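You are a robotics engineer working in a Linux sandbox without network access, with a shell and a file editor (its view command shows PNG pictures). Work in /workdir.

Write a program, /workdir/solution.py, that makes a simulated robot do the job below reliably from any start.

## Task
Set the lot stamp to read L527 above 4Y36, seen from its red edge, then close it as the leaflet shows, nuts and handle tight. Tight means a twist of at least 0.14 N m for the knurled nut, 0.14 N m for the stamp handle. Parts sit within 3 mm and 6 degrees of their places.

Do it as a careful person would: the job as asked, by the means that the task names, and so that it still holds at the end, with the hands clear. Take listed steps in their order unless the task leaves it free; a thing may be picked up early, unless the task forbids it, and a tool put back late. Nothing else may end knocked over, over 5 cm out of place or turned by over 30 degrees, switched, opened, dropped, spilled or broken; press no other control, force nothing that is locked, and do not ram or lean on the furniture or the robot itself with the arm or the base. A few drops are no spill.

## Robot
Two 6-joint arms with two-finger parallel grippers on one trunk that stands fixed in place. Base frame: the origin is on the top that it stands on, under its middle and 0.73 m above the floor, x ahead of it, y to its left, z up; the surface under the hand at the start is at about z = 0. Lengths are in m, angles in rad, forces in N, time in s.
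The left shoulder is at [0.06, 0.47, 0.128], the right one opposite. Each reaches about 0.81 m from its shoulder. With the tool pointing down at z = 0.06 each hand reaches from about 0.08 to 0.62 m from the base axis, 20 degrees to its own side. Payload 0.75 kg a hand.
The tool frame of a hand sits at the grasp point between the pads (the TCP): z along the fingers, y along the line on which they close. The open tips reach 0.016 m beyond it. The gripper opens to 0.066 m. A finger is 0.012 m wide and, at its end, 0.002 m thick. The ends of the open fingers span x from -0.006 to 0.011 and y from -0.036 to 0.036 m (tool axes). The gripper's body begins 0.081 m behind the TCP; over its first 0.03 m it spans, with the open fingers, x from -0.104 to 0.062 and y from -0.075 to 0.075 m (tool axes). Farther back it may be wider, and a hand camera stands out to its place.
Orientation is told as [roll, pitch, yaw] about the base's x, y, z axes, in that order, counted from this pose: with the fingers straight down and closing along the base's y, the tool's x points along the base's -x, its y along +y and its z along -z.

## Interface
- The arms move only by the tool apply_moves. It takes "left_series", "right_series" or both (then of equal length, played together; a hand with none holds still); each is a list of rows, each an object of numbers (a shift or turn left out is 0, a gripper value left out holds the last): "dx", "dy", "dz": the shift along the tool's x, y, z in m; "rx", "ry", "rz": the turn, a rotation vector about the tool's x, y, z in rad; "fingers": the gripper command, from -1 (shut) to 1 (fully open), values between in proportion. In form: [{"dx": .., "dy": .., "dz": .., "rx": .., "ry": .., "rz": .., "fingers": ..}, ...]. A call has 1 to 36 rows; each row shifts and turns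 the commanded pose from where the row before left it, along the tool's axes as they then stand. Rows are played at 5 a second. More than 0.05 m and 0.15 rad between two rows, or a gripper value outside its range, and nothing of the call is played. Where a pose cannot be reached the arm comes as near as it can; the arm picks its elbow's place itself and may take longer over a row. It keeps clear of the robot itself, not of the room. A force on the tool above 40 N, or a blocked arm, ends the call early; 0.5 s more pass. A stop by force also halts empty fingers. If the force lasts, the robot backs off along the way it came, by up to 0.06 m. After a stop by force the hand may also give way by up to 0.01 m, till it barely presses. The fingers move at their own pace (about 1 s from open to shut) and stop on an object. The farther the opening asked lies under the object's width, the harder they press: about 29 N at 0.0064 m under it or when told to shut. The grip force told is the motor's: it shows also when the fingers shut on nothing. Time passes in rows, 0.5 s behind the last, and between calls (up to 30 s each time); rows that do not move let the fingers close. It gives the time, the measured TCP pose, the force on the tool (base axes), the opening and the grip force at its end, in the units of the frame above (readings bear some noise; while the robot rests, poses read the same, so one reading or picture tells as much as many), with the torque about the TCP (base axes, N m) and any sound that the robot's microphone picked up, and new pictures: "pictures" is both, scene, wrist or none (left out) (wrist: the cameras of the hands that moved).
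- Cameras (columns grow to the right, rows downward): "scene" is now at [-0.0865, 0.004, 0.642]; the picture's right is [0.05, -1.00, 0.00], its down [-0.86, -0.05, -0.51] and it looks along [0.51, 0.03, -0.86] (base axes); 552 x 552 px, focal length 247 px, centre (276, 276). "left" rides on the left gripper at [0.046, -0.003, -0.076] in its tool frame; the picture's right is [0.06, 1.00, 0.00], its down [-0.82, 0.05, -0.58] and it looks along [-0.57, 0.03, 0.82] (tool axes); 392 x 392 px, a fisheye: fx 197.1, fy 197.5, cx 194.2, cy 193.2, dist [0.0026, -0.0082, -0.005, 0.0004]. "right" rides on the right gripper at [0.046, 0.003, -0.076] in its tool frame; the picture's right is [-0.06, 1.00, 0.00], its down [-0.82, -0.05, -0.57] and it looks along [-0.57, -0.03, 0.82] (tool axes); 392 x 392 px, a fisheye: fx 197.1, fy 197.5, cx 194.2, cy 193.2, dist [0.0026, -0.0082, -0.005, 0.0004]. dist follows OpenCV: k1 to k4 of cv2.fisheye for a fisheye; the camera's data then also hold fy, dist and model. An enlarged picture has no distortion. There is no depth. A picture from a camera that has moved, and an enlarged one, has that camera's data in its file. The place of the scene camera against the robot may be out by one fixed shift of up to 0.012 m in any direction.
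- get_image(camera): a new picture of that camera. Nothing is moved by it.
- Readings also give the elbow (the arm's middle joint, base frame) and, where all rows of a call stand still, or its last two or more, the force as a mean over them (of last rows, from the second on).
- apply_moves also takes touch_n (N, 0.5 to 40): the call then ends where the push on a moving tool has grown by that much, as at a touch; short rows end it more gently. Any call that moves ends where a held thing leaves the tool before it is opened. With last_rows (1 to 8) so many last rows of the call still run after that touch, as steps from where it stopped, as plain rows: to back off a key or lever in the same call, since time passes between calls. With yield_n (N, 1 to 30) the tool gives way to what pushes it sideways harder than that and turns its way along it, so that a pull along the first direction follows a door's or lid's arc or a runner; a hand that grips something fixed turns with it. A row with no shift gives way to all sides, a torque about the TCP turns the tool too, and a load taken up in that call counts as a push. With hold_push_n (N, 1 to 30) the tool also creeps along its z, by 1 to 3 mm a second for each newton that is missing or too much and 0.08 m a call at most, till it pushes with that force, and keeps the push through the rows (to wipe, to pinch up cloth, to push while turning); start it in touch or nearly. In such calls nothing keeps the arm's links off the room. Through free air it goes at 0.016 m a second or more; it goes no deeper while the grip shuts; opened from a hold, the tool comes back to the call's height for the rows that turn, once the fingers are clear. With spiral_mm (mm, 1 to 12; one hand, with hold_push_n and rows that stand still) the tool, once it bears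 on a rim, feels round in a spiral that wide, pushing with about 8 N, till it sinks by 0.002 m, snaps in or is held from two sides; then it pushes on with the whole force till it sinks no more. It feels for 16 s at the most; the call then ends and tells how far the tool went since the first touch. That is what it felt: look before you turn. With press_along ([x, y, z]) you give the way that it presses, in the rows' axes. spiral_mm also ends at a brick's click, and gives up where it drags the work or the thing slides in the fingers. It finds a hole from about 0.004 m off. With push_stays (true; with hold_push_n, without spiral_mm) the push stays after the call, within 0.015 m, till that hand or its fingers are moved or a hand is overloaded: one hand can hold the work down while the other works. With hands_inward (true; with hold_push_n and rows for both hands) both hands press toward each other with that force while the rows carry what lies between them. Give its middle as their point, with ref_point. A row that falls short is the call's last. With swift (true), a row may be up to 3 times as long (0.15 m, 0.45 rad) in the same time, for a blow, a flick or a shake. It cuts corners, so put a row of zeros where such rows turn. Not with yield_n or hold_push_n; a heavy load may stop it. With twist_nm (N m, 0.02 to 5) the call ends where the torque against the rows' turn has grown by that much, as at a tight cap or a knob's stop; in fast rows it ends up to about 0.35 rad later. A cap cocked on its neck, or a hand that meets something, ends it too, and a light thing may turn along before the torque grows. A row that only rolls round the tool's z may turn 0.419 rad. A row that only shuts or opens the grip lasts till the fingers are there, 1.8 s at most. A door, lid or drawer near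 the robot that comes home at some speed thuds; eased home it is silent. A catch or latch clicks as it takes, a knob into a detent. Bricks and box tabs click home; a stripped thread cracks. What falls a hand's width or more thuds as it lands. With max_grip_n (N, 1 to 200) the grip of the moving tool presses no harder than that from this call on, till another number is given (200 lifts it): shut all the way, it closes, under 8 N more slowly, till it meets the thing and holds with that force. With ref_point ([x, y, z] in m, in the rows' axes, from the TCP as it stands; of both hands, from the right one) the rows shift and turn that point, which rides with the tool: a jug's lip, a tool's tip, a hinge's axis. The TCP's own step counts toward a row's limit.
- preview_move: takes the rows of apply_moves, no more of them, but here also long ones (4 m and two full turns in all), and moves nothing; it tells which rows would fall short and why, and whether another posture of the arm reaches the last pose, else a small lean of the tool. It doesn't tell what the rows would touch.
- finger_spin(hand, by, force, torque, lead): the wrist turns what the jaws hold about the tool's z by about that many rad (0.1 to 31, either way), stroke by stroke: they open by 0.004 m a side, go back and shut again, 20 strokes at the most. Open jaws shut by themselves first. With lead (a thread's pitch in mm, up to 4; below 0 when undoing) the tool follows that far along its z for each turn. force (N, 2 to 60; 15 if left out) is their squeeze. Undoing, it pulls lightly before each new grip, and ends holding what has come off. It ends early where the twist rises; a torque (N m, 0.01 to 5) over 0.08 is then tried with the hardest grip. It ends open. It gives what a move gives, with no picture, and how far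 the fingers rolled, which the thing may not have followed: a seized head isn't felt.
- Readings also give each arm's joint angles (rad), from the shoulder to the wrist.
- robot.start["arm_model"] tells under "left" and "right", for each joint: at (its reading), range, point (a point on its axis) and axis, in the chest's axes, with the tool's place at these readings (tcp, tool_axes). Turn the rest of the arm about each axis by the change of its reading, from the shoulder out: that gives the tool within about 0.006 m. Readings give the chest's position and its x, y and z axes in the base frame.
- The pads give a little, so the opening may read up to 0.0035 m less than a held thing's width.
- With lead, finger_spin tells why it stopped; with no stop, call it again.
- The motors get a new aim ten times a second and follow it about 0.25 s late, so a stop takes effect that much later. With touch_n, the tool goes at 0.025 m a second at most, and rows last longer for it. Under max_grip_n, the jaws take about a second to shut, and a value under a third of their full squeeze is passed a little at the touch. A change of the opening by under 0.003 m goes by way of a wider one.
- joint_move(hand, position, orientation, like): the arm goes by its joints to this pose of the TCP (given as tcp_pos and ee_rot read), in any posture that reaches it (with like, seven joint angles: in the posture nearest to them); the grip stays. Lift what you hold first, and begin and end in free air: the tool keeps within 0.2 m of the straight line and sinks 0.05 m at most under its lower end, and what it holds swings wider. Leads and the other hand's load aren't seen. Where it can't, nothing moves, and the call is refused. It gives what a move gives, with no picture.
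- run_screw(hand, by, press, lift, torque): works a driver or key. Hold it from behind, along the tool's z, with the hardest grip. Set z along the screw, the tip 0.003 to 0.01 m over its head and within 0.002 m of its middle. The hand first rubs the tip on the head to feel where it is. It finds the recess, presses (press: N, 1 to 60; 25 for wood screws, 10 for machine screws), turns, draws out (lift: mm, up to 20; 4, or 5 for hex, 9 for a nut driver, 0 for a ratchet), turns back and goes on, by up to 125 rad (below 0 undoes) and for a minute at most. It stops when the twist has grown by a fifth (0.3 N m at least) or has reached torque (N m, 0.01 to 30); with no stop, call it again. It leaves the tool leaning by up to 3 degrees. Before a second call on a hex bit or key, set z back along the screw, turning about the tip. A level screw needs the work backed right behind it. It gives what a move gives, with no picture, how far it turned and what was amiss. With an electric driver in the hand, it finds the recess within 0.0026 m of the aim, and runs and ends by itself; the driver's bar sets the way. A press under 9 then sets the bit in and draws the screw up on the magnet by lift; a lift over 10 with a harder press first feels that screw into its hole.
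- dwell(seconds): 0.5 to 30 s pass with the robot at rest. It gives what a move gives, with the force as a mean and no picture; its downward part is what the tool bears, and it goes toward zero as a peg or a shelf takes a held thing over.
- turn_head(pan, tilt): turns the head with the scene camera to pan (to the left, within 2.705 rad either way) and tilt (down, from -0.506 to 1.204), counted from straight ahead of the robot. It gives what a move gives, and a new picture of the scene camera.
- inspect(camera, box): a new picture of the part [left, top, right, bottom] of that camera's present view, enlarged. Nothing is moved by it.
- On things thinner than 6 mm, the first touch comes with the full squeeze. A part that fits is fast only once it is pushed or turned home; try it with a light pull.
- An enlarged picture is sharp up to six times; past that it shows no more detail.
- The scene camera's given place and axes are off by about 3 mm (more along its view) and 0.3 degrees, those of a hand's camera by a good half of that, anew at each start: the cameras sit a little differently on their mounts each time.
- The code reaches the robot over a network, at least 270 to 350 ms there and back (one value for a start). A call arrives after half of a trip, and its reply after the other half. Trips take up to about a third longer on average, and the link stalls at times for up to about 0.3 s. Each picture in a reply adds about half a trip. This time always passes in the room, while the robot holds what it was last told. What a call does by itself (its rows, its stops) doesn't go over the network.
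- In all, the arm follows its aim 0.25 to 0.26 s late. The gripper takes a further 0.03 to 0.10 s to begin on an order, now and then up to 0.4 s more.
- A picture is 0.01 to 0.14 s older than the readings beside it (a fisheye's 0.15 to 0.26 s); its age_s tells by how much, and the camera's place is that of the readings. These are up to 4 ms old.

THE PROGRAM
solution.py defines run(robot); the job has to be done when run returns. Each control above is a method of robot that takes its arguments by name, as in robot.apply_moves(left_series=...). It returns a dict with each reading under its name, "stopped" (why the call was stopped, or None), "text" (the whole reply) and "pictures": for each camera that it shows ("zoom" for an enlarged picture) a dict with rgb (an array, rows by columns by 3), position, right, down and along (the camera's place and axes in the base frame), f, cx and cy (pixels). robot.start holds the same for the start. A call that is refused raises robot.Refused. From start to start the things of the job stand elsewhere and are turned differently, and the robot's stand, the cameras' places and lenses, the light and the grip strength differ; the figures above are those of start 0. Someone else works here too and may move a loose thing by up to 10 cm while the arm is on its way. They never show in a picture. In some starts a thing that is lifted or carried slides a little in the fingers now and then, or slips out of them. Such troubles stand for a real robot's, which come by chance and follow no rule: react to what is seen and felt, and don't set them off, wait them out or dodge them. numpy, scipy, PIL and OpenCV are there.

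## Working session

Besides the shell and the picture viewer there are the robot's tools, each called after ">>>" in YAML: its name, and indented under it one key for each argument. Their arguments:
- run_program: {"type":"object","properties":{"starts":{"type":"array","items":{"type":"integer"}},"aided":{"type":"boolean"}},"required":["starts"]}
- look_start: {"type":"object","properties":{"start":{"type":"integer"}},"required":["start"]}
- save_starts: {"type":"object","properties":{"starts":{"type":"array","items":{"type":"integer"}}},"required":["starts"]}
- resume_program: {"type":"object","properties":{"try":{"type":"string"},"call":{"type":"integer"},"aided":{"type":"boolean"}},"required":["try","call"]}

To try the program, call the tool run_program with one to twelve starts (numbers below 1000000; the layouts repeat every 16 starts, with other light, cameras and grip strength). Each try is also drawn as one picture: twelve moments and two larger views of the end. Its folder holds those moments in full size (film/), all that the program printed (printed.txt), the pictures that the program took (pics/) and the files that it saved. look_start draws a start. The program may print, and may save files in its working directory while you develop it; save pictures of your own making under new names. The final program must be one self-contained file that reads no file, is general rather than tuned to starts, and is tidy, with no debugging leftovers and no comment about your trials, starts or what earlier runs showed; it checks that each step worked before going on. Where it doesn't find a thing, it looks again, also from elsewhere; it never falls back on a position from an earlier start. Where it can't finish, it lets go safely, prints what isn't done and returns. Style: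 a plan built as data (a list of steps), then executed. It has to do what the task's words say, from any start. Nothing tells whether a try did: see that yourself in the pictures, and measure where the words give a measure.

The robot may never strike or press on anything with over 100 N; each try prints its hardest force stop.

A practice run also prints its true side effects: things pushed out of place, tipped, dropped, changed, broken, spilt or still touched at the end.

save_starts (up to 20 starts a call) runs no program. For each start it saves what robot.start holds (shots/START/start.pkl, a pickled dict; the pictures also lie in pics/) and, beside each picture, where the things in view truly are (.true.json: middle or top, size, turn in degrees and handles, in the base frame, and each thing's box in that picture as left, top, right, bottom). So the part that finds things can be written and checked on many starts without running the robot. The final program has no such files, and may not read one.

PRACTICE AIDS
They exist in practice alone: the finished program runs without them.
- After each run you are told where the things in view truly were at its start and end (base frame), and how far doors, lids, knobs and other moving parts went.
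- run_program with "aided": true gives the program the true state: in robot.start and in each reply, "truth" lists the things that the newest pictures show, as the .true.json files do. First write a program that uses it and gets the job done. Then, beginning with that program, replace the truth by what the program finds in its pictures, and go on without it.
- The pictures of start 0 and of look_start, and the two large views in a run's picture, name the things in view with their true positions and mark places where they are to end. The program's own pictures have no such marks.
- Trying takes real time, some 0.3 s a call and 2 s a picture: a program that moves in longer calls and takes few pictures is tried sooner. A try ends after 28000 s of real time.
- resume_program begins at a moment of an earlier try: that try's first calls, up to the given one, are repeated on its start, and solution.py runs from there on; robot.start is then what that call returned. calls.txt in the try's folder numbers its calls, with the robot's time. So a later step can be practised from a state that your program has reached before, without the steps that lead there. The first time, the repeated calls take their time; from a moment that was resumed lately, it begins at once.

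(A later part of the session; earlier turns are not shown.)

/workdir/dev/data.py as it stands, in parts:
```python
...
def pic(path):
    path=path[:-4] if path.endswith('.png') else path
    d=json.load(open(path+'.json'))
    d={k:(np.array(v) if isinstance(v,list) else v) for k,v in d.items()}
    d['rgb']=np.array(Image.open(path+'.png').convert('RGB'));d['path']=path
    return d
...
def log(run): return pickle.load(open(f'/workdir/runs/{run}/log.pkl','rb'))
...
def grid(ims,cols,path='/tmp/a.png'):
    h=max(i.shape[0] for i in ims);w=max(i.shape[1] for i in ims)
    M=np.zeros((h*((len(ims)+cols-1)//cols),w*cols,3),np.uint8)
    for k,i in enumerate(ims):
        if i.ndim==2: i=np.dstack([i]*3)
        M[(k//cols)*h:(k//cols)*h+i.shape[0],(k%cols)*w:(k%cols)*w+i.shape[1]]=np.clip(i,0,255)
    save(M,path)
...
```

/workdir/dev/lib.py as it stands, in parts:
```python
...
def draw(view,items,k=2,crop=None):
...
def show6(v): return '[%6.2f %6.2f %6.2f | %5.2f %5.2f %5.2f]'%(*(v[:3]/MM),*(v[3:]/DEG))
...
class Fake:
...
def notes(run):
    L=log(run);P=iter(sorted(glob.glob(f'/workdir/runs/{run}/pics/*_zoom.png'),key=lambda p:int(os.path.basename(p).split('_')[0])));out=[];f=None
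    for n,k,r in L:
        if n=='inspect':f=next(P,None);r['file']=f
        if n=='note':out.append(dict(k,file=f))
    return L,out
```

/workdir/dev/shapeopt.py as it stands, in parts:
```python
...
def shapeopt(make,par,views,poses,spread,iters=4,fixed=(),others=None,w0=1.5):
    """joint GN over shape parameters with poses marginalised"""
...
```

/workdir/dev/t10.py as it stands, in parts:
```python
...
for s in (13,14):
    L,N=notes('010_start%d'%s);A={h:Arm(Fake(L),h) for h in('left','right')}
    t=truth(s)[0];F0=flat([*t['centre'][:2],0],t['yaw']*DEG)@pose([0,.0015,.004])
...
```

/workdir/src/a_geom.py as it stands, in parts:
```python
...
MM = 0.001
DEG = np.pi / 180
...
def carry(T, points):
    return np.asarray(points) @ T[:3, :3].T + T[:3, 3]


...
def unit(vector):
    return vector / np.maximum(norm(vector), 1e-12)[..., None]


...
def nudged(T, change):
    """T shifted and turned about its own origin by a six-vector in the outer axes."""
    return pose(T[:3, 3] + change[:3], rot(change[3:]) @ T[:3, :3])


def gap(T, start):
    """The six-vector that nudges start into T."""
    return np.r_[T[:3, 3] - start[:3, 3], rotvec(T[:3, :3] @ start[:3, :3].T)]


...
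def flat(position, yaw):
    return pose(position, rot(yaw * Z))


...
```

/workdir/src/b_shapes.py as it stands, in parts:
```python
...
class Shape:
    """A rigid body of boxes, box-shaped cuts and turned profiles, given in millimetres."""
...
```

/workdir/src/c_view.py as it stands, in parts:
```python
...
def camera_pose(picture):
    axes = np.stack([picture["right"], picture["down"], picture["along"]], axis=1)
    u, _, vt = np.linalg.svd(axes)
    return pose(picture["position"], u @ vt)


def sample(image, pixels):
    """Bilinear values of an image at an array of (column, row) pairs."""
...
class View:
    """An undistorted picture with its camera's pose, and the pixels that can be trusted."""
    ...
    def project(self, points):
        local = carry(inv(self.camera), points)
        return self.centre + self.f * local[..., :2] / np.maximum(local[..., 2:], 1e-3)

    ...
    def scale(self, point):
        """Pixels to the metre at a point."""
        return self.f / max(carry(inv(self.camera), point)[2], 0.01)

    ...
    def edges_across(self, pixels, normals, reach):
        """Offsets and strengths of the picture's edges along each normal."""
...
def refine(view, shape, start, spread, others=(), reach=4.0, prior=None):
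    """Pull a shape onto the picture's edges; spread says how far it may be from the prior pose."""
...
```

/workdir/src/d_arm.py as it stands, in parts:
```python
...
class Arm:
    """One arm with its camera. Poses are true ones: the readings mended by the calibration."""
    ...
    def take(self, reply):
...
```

View /tmp/a.png

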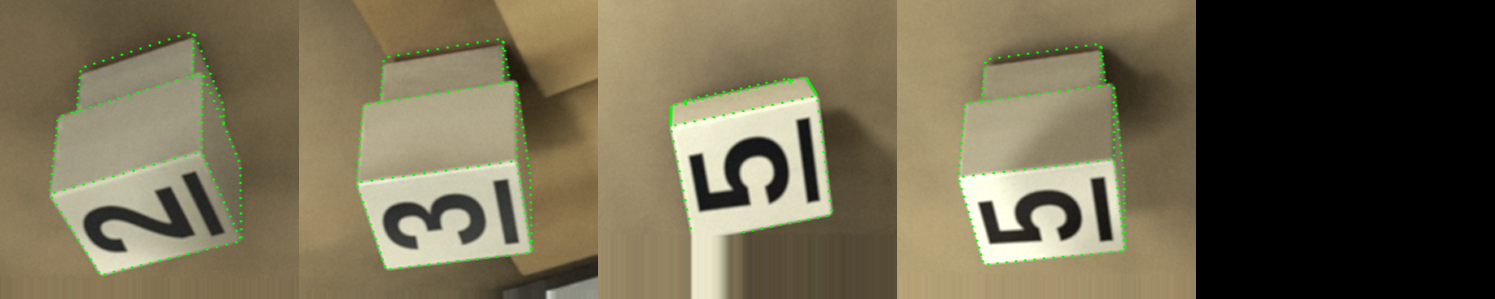

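```bash
cd /workdir/dev && cat > t14.py <<'E'
from lib import *
from shapeopt import shapeopt
N=pickle.load(open('/tmp/n10.pkl','rb'))[14]
ims=[]
def job(tag,mk,par,spread,fixed,n,off=[.0044,.0025,-.0006],tilt=0):
    S=mk(**par);views=[];poses=[]
    for k in N:
        if tag in k['tag']:
            v=View(pic(k['file']),k['cam'],1.2);t=k['t'];T=flat(np.array([*t['centre'][:2],t['foot_top_z'][0]])+off,t['yaw']*DEG)
            if tilt: T=nudged(T,np.r_[0,0,.004,0,0,0])
            f=refine(v,S,T,spread,reach=14);f=refine(v,S,f.pose,spread,reach=8)
            if f.count<30: continue
            print(k['tag'][:8],t['tilt'],'%.2f'%(f.match),show6(gap(f.pose,T)));views.append(v);poses.append(f.pose)
    par=shapeopt(mk,par,views,poses,spread,iters=7,fixed=fixed,w0=2.5)
    for v,T in list(zip(views,poses))[:n]:
        h=int(min(196,v.scale(T[:3,3])*(S.high-S.low).max()*.7));ims.append(draw(v,[(mk(**par),T)],190/h,(carry(T,S.middle),h)))
job('nut',lambda r,h,b:Shape(turned=[((0,0),[(r,0),(r,h)])],bores=[((0,0),b,h)]),dict(r=11,h=12,b=3.2),[.002,.002,.0005,.002,.002,.001],(),4)
job('handle',lambda r0,z1,r2,z2,z3,z4,r5:Shape(turned=[((0,0),[(r0,0),(r0,z1),(r2,z2),(19,z3),(19,z4),(r5,58)])]),dict(r0=13,z1=14,r2=11,z2=28,z3=38,z4=50,r5=11),[.002,.002,.0005,.002,.002,.001],(),4)
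job('plate',lambda t,rb,zb,rs,zs,rh:Shape(boxes=[[(-76,-40,0),(76,40,t)]],turned=[((0,0),[(rb,t),(rb,zb)]),((0,0),[(rs,zb),(rs,zs-1),(rs-1,zs)])],bores=[((x,0),rh,t) for x in(-62,62)],spacing=3),dict(t=5,rb=13,zb=18,rs=4,zs=32,rh=4),[.005]*3+[.1]*3,(),4,tilt=1)
grid(ims,4)
E
python3 t14.py
```

```text
knurled  0 0.19 [ -0.18  -0.35   0.04 | -0.00 -0.00  0.00]
knurled  0 0.08 [  0.77  -0.10  -0.02 |  0.00  0.00  0.00]
knurled  0 0.07 [ -0.07   0.15  -0.08 | -0.00  0.00  0.00]
knurled  0 0.08 [ -0.75   0.05  -0.01 | -0.00 -0.00  0.00]
knurled  0 0.62 [  0.73   1.93   0.61 |  0.01 -0.00  0.00]
knurled  0 0.54 [  1.04   1.50   0.31 | -0.00 -0.01  0.00]
knurled  0 0.66 [  0.47   2.33   0.94 |  0.02  0.02  0.00]
knurled  0 0.52 [  1.06   1.52   0.29 | -0.00 -0.00  0.00]
0.353 {'r': 11.17, 'h': 11.71, 'b': 3.34}
0.356 {'r': 11.09, 'h': 11.69, 'b': 3.29}
0.373 {'r': 11.08, 'h': 11.7, 'b': 3.29}
sd {'r': 0.03, 'h': 0.13, 'b': 0.03}
stamp ha 0 0.42 [  2.99   1.31  -0.54 | -0.03  0.03 -0.00]
stamp ha 0 0.22 [  1.74   0.50   0.63 | -0.02  0.02  0.00]
stamp ha 0 0.29 [  2.99   3.17  -0.19 |  0.01  0.03  0.00]
stamp ha 0 0.23 [  1.81   1.92   0.88 |  0.01  0.03 -0.00]
stamp ha 0 0.31 [  2.20   2.30  -0.52 | -0.01  0.01  0.00]
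0.301 {'r0': 13.34, 'z1': 13.36, 'r2': 10.2, 'z2': 27.0, 'z3': 37.0, 'z4': 49.25, 'r5': 11.14}
0.417 {'r0': 13.88, 'z1': 11.64, 'r2': 8.66, 'z2': 23.54, 'z3': 34.3, 'z4': 49.0, 'r5': 11.04}
0.424 {'r0': 14.06, 'z1': 11.8, 'r2': 8.43, 'z2': 23.29, 'z3': 34.21, 'z4': 48.96, 'r5': 11.04}
sd {'r0': 0.06, 'z1': 0.27, 'r2': 0.8, 'z2': 0.81, 'z3': 0.1, 'z4': 0.09, 'r5': 0.04}
stamp ba 7 0.82 [  3.71  -0.95   2.58 |  1.48 -6.55  0.94]
stamp ba 7 0.73 [  5.03  -0.08   1.72 |  0.37 -7.91  1.02]
stamp ba 7 0.73 [  4.31  -0.92   4.59 | -0.47 -7.76  1.24]
stamp ba 7 0.65 [  3.46   0.35   3.53 | -0.25 -7.49  0.83]
stamp ba 7 0.53 [  5.92   0.30   3.09 | -0.99 -4.04  1.42]
0.696 {'t': 5.77, 'rb': 12.84, 'zb': 19.0, 'rs': 3.87, 'zs': 32.3, 'rh': 3.48}
0.735 {'t': 6.49, 'rb': 12.68, 'zb': 21.1, 'rs': 3.8, 'zs': 32.69, 'rh': 3.57}
0.744 {'t': 6.28, 'rb': 12.7, 'zb': 20.77, 'rs': 3.78, 'zs': 32.48, 'rh': 3.57}
sd {'t': 0.16, 'rb': 0.09, 'zb': 0.29, 'rs': 0.12, 'zs': 0.33, 'rh': 0.09}
```

View /tmp/a.png

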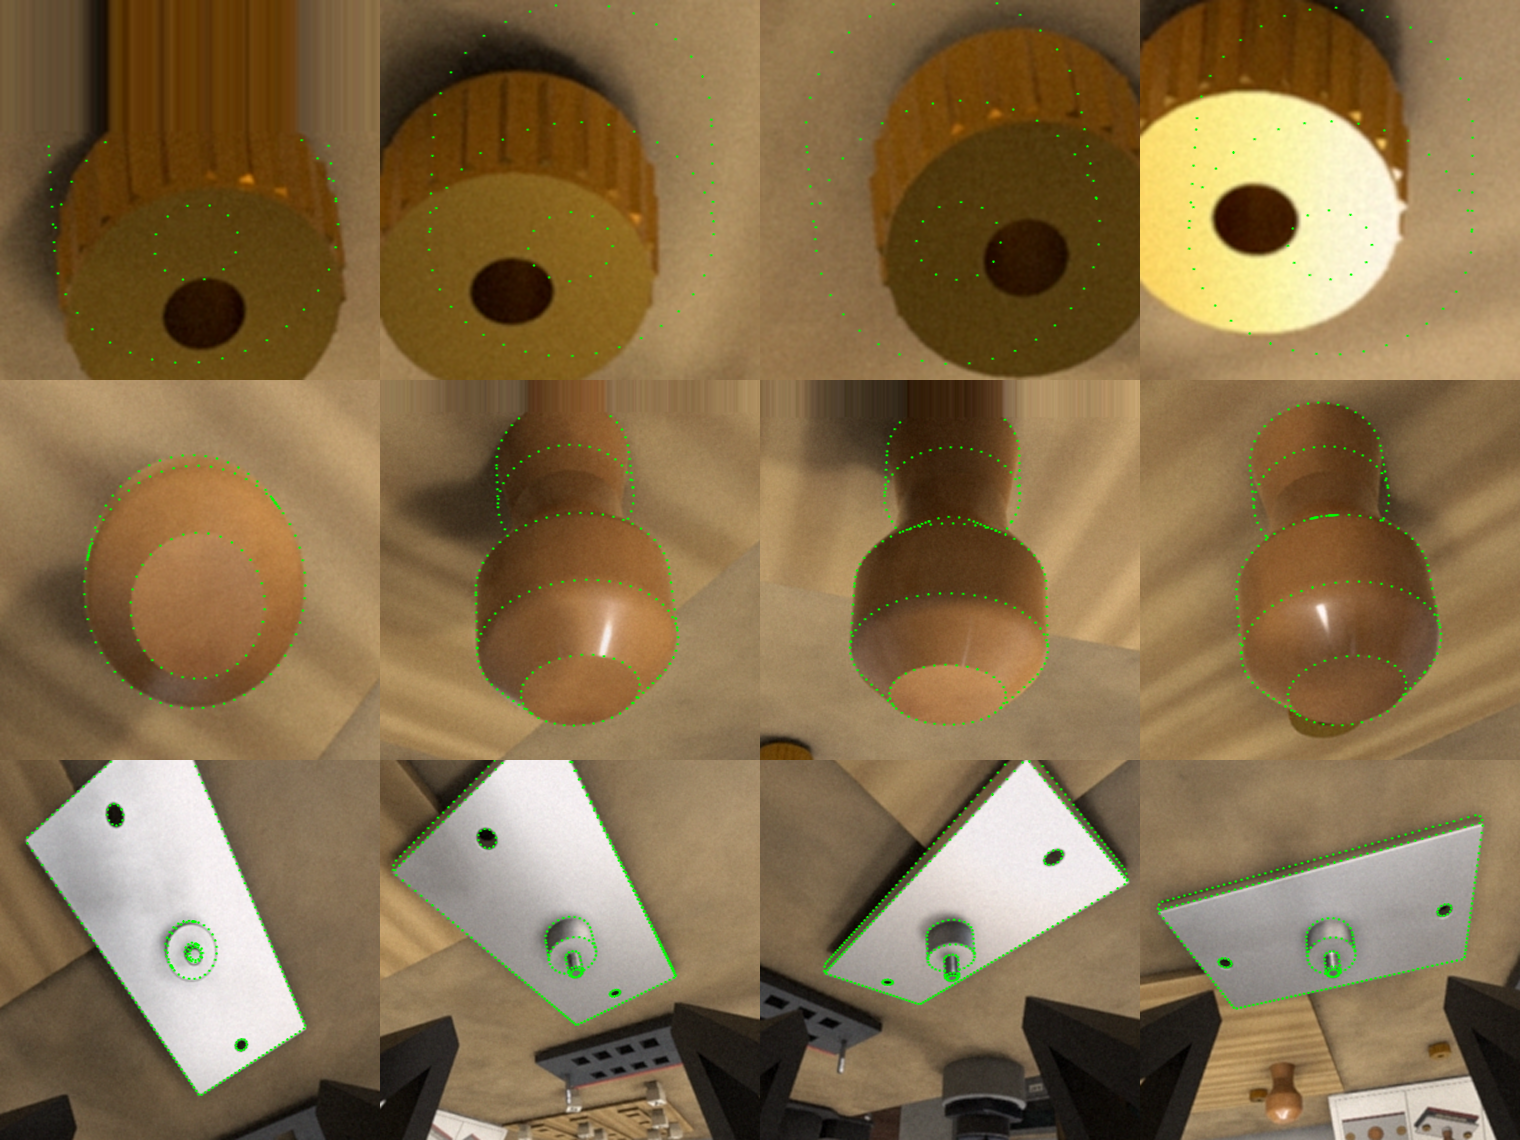

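```bash
cd /workdir/dev && cat > t15.py <<'E'
from lib import *
NN=pickle.load(open('/tmp/n10.pkl','rb'));D=[]
for c,(s,h) in enumerate(itertools.product((13,14),('left','right'))):
    a=Arm(Fake(log('010_start%d'%s)),h)
    for k in NN[s]:
        if k['tag'] in('fingers','tips') and k['arm']==h and k['opening']>.01: D.append((c,k['opening']/2,View(pic(k['file']),a.read_mount,1.)))
def pts(g,h):
    U=np.array([g[6],g[7],-15]);A2=np.array([g[0],g[8],g[2]]);A=np.array([g[0],g[1],g[2]]);B=np.array([g[3],g[1],g[9]]);C=np.array([g[4],g[5],-15])
    P=[];Tn=[]
    for a,b,n in((U,A2,12),(A2,A,1),(A,B,6),(B,C,12)):
        for s in(-1,1):
            f=lambda p:p*MM*[1,s,1]+[0,s*h,0]
            for t in (np.arange(n)+1)/(n+1):P.append(f(a+t*(b-a)));Tn.append(unit(f(b)-f(a)))
    return np.array(P),np.array(Tn)
x=np.r_[8.8,.2,15,-.4,-9.3,2.9,15,10,2,15,np.zeros(12)];x[16:19]=[-2.2,.4,2.8];x0=x.copy();x0[10:]=0
for w in (12,8,5,3,2,1.5,1,1):
    E=[]
    for c,h,v in D:
        P,Tn=pts(x,h);P=P-x[10+3*c:13+3*c]*MM;px=v.project(P);nr=unit(v.project(P+1e-4*Tn)-px)[:,::-1]*[-1,1]
        off,st=v.edges_across(px,nr,2.5*w);W=st**2/(1+(off/(1.5*w))**2)**2
        dark=np.minimum(*[sample(v.smooth,px[:,None]+(off+d)[...,None]*nr[:,None]).mean(-1) for d in(-3,3)]);br=np.maximum(*[sample(v.smooth,px[:,None]+(off+d)[...,None]*nr[:,None]).mean(-1) for d in(-3,3)])
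        W=W*(dark<75)*(br>85)
        b=W.argmax(1);r=np.arange(len(b));E.append((px+off[r,b][:,None]*nr,nr,np.sqrt(W[r,b])))
    def res(x): return np.concatenate([np.sum((v.project(pts(x,h)[0]-x[10+3*c:13+3*c]*MM)-e)*nr,1)*W for (c,h,v),(e,nr,W) in zip(D,E)]+[(x-x0)[:10]*.03,x[10:]*.3])
    r=least_squares(res,x,loss='soft_l1',f_scale=w/2,max_nfev=6);x=r.x
print(x[:10],x[10:].reshape(4,3),r.fun.std(),np.mean([e[2].mean() for e in E]))
ims=[]
HAND=Shape(boxes=[[(-30,-75,-110),(30,75,-81)],[(-112,-28,-145),(-30,28,-96)],[(30,-20,-110),(62,20,-68)],[(-35,-40,-160),(40,40,-110)],[(-22,37,-81),(33,62,-50)],[(-22,-62,-81),(33,-37,-50)]],spacing=4)
for k in NN[14]:
    if k['tag']=='hand':
        v=View(pic(k['file']),k['cam']);ims.append(draw(v,[(HAND,k['tool'])],2,(carry(k['tool'],[0,0,-.08]),170)))
grid([255*(i/255.)**.6 for i in ims],2)
E
python3 t15.py
```

```text
[  9.27  -0.03  15.95  -0.79 -11.38   2.87  15.1   16.24   1.7   16.05] [[-0.62  0.93  0.69]
 [ 1.38  1.7  -1.75]
 [-2.    0.57  3.83]
 [ 0.95  1.16 -1.27]] 0.23548291733270946 0.7923491291385556
```

View /tmp/a.png

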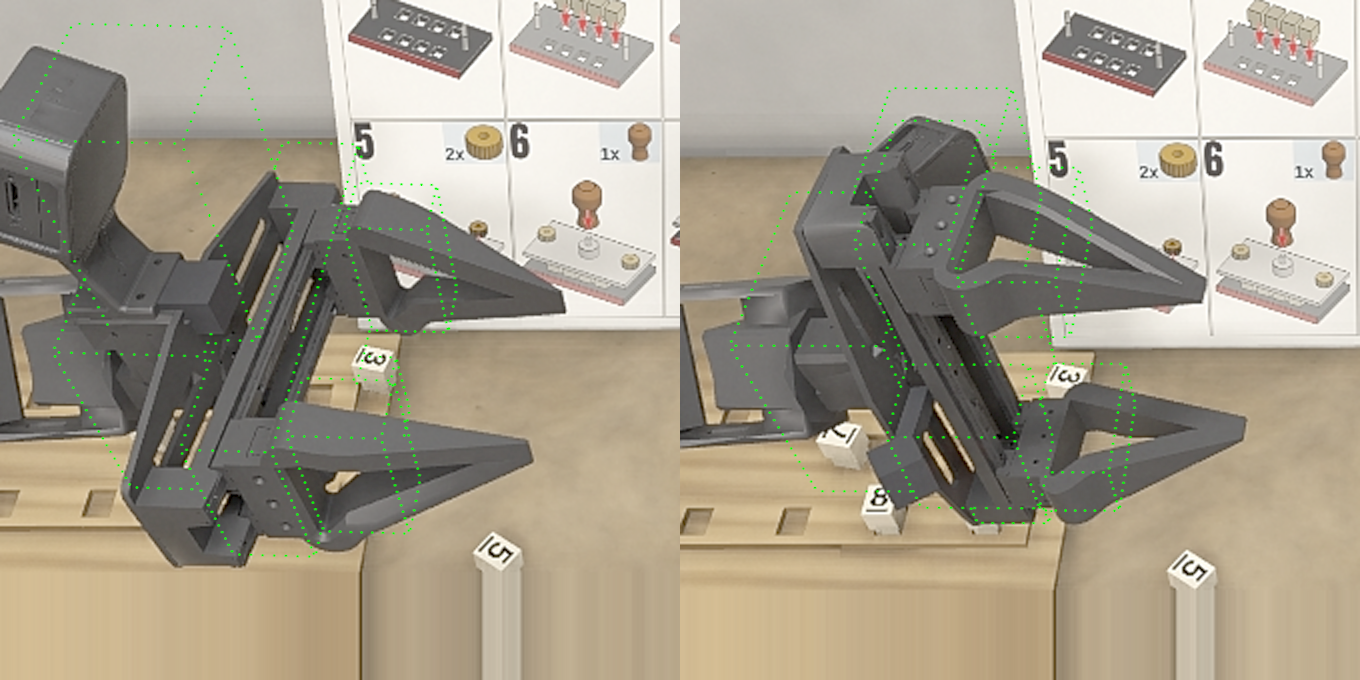

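```bash
cd /workdir/dev && cat > t16.py <<'E'
from lib import *
L,N=notes('010_start14');a=Arm(Fake(L),'left');a.offsets=np.array([-.31,.23,-.44,.27,.33,2.84])*DEG;ims=[]
HAND=Shape(boxes=[[(-22,-72,-108),(25,72,-81)],[(-112,-24,-140),(-22,24,-92)],[(25,-16,-100),(62,16,-76)],[(-25,-32,-170),(35,32,-108)],[(-25,38,-81),(33,66,-50)],[(-25,-66,-81),(33,-38,-50)],[(-1,33,14),(9,35,16)],[(-1,-35,14),(9,-33,16)]],spacing=4)
for n,k,r in L:
    if n=='apply_moves':a.take(r)
    if n=='inspect' and k['camera']=='scene':
        p=pic(r['file']);v=View(p,camera_pose(p));ims.append(draw(v,[(HAND,a.tool)],1.6,(carry(a.tool,[0,0,-.08]),190))[:520])
grid([255*(i/255.)**.6 for i in ims],2)
print(a.links.limits.T)
E
python3 t16.py
```

```text
[[-3.05 -1.82  0.03 -3.05 -1.83 -3.05]
 [ 3.05  1.22  3.11  3.05  2.2   3.05]]
```

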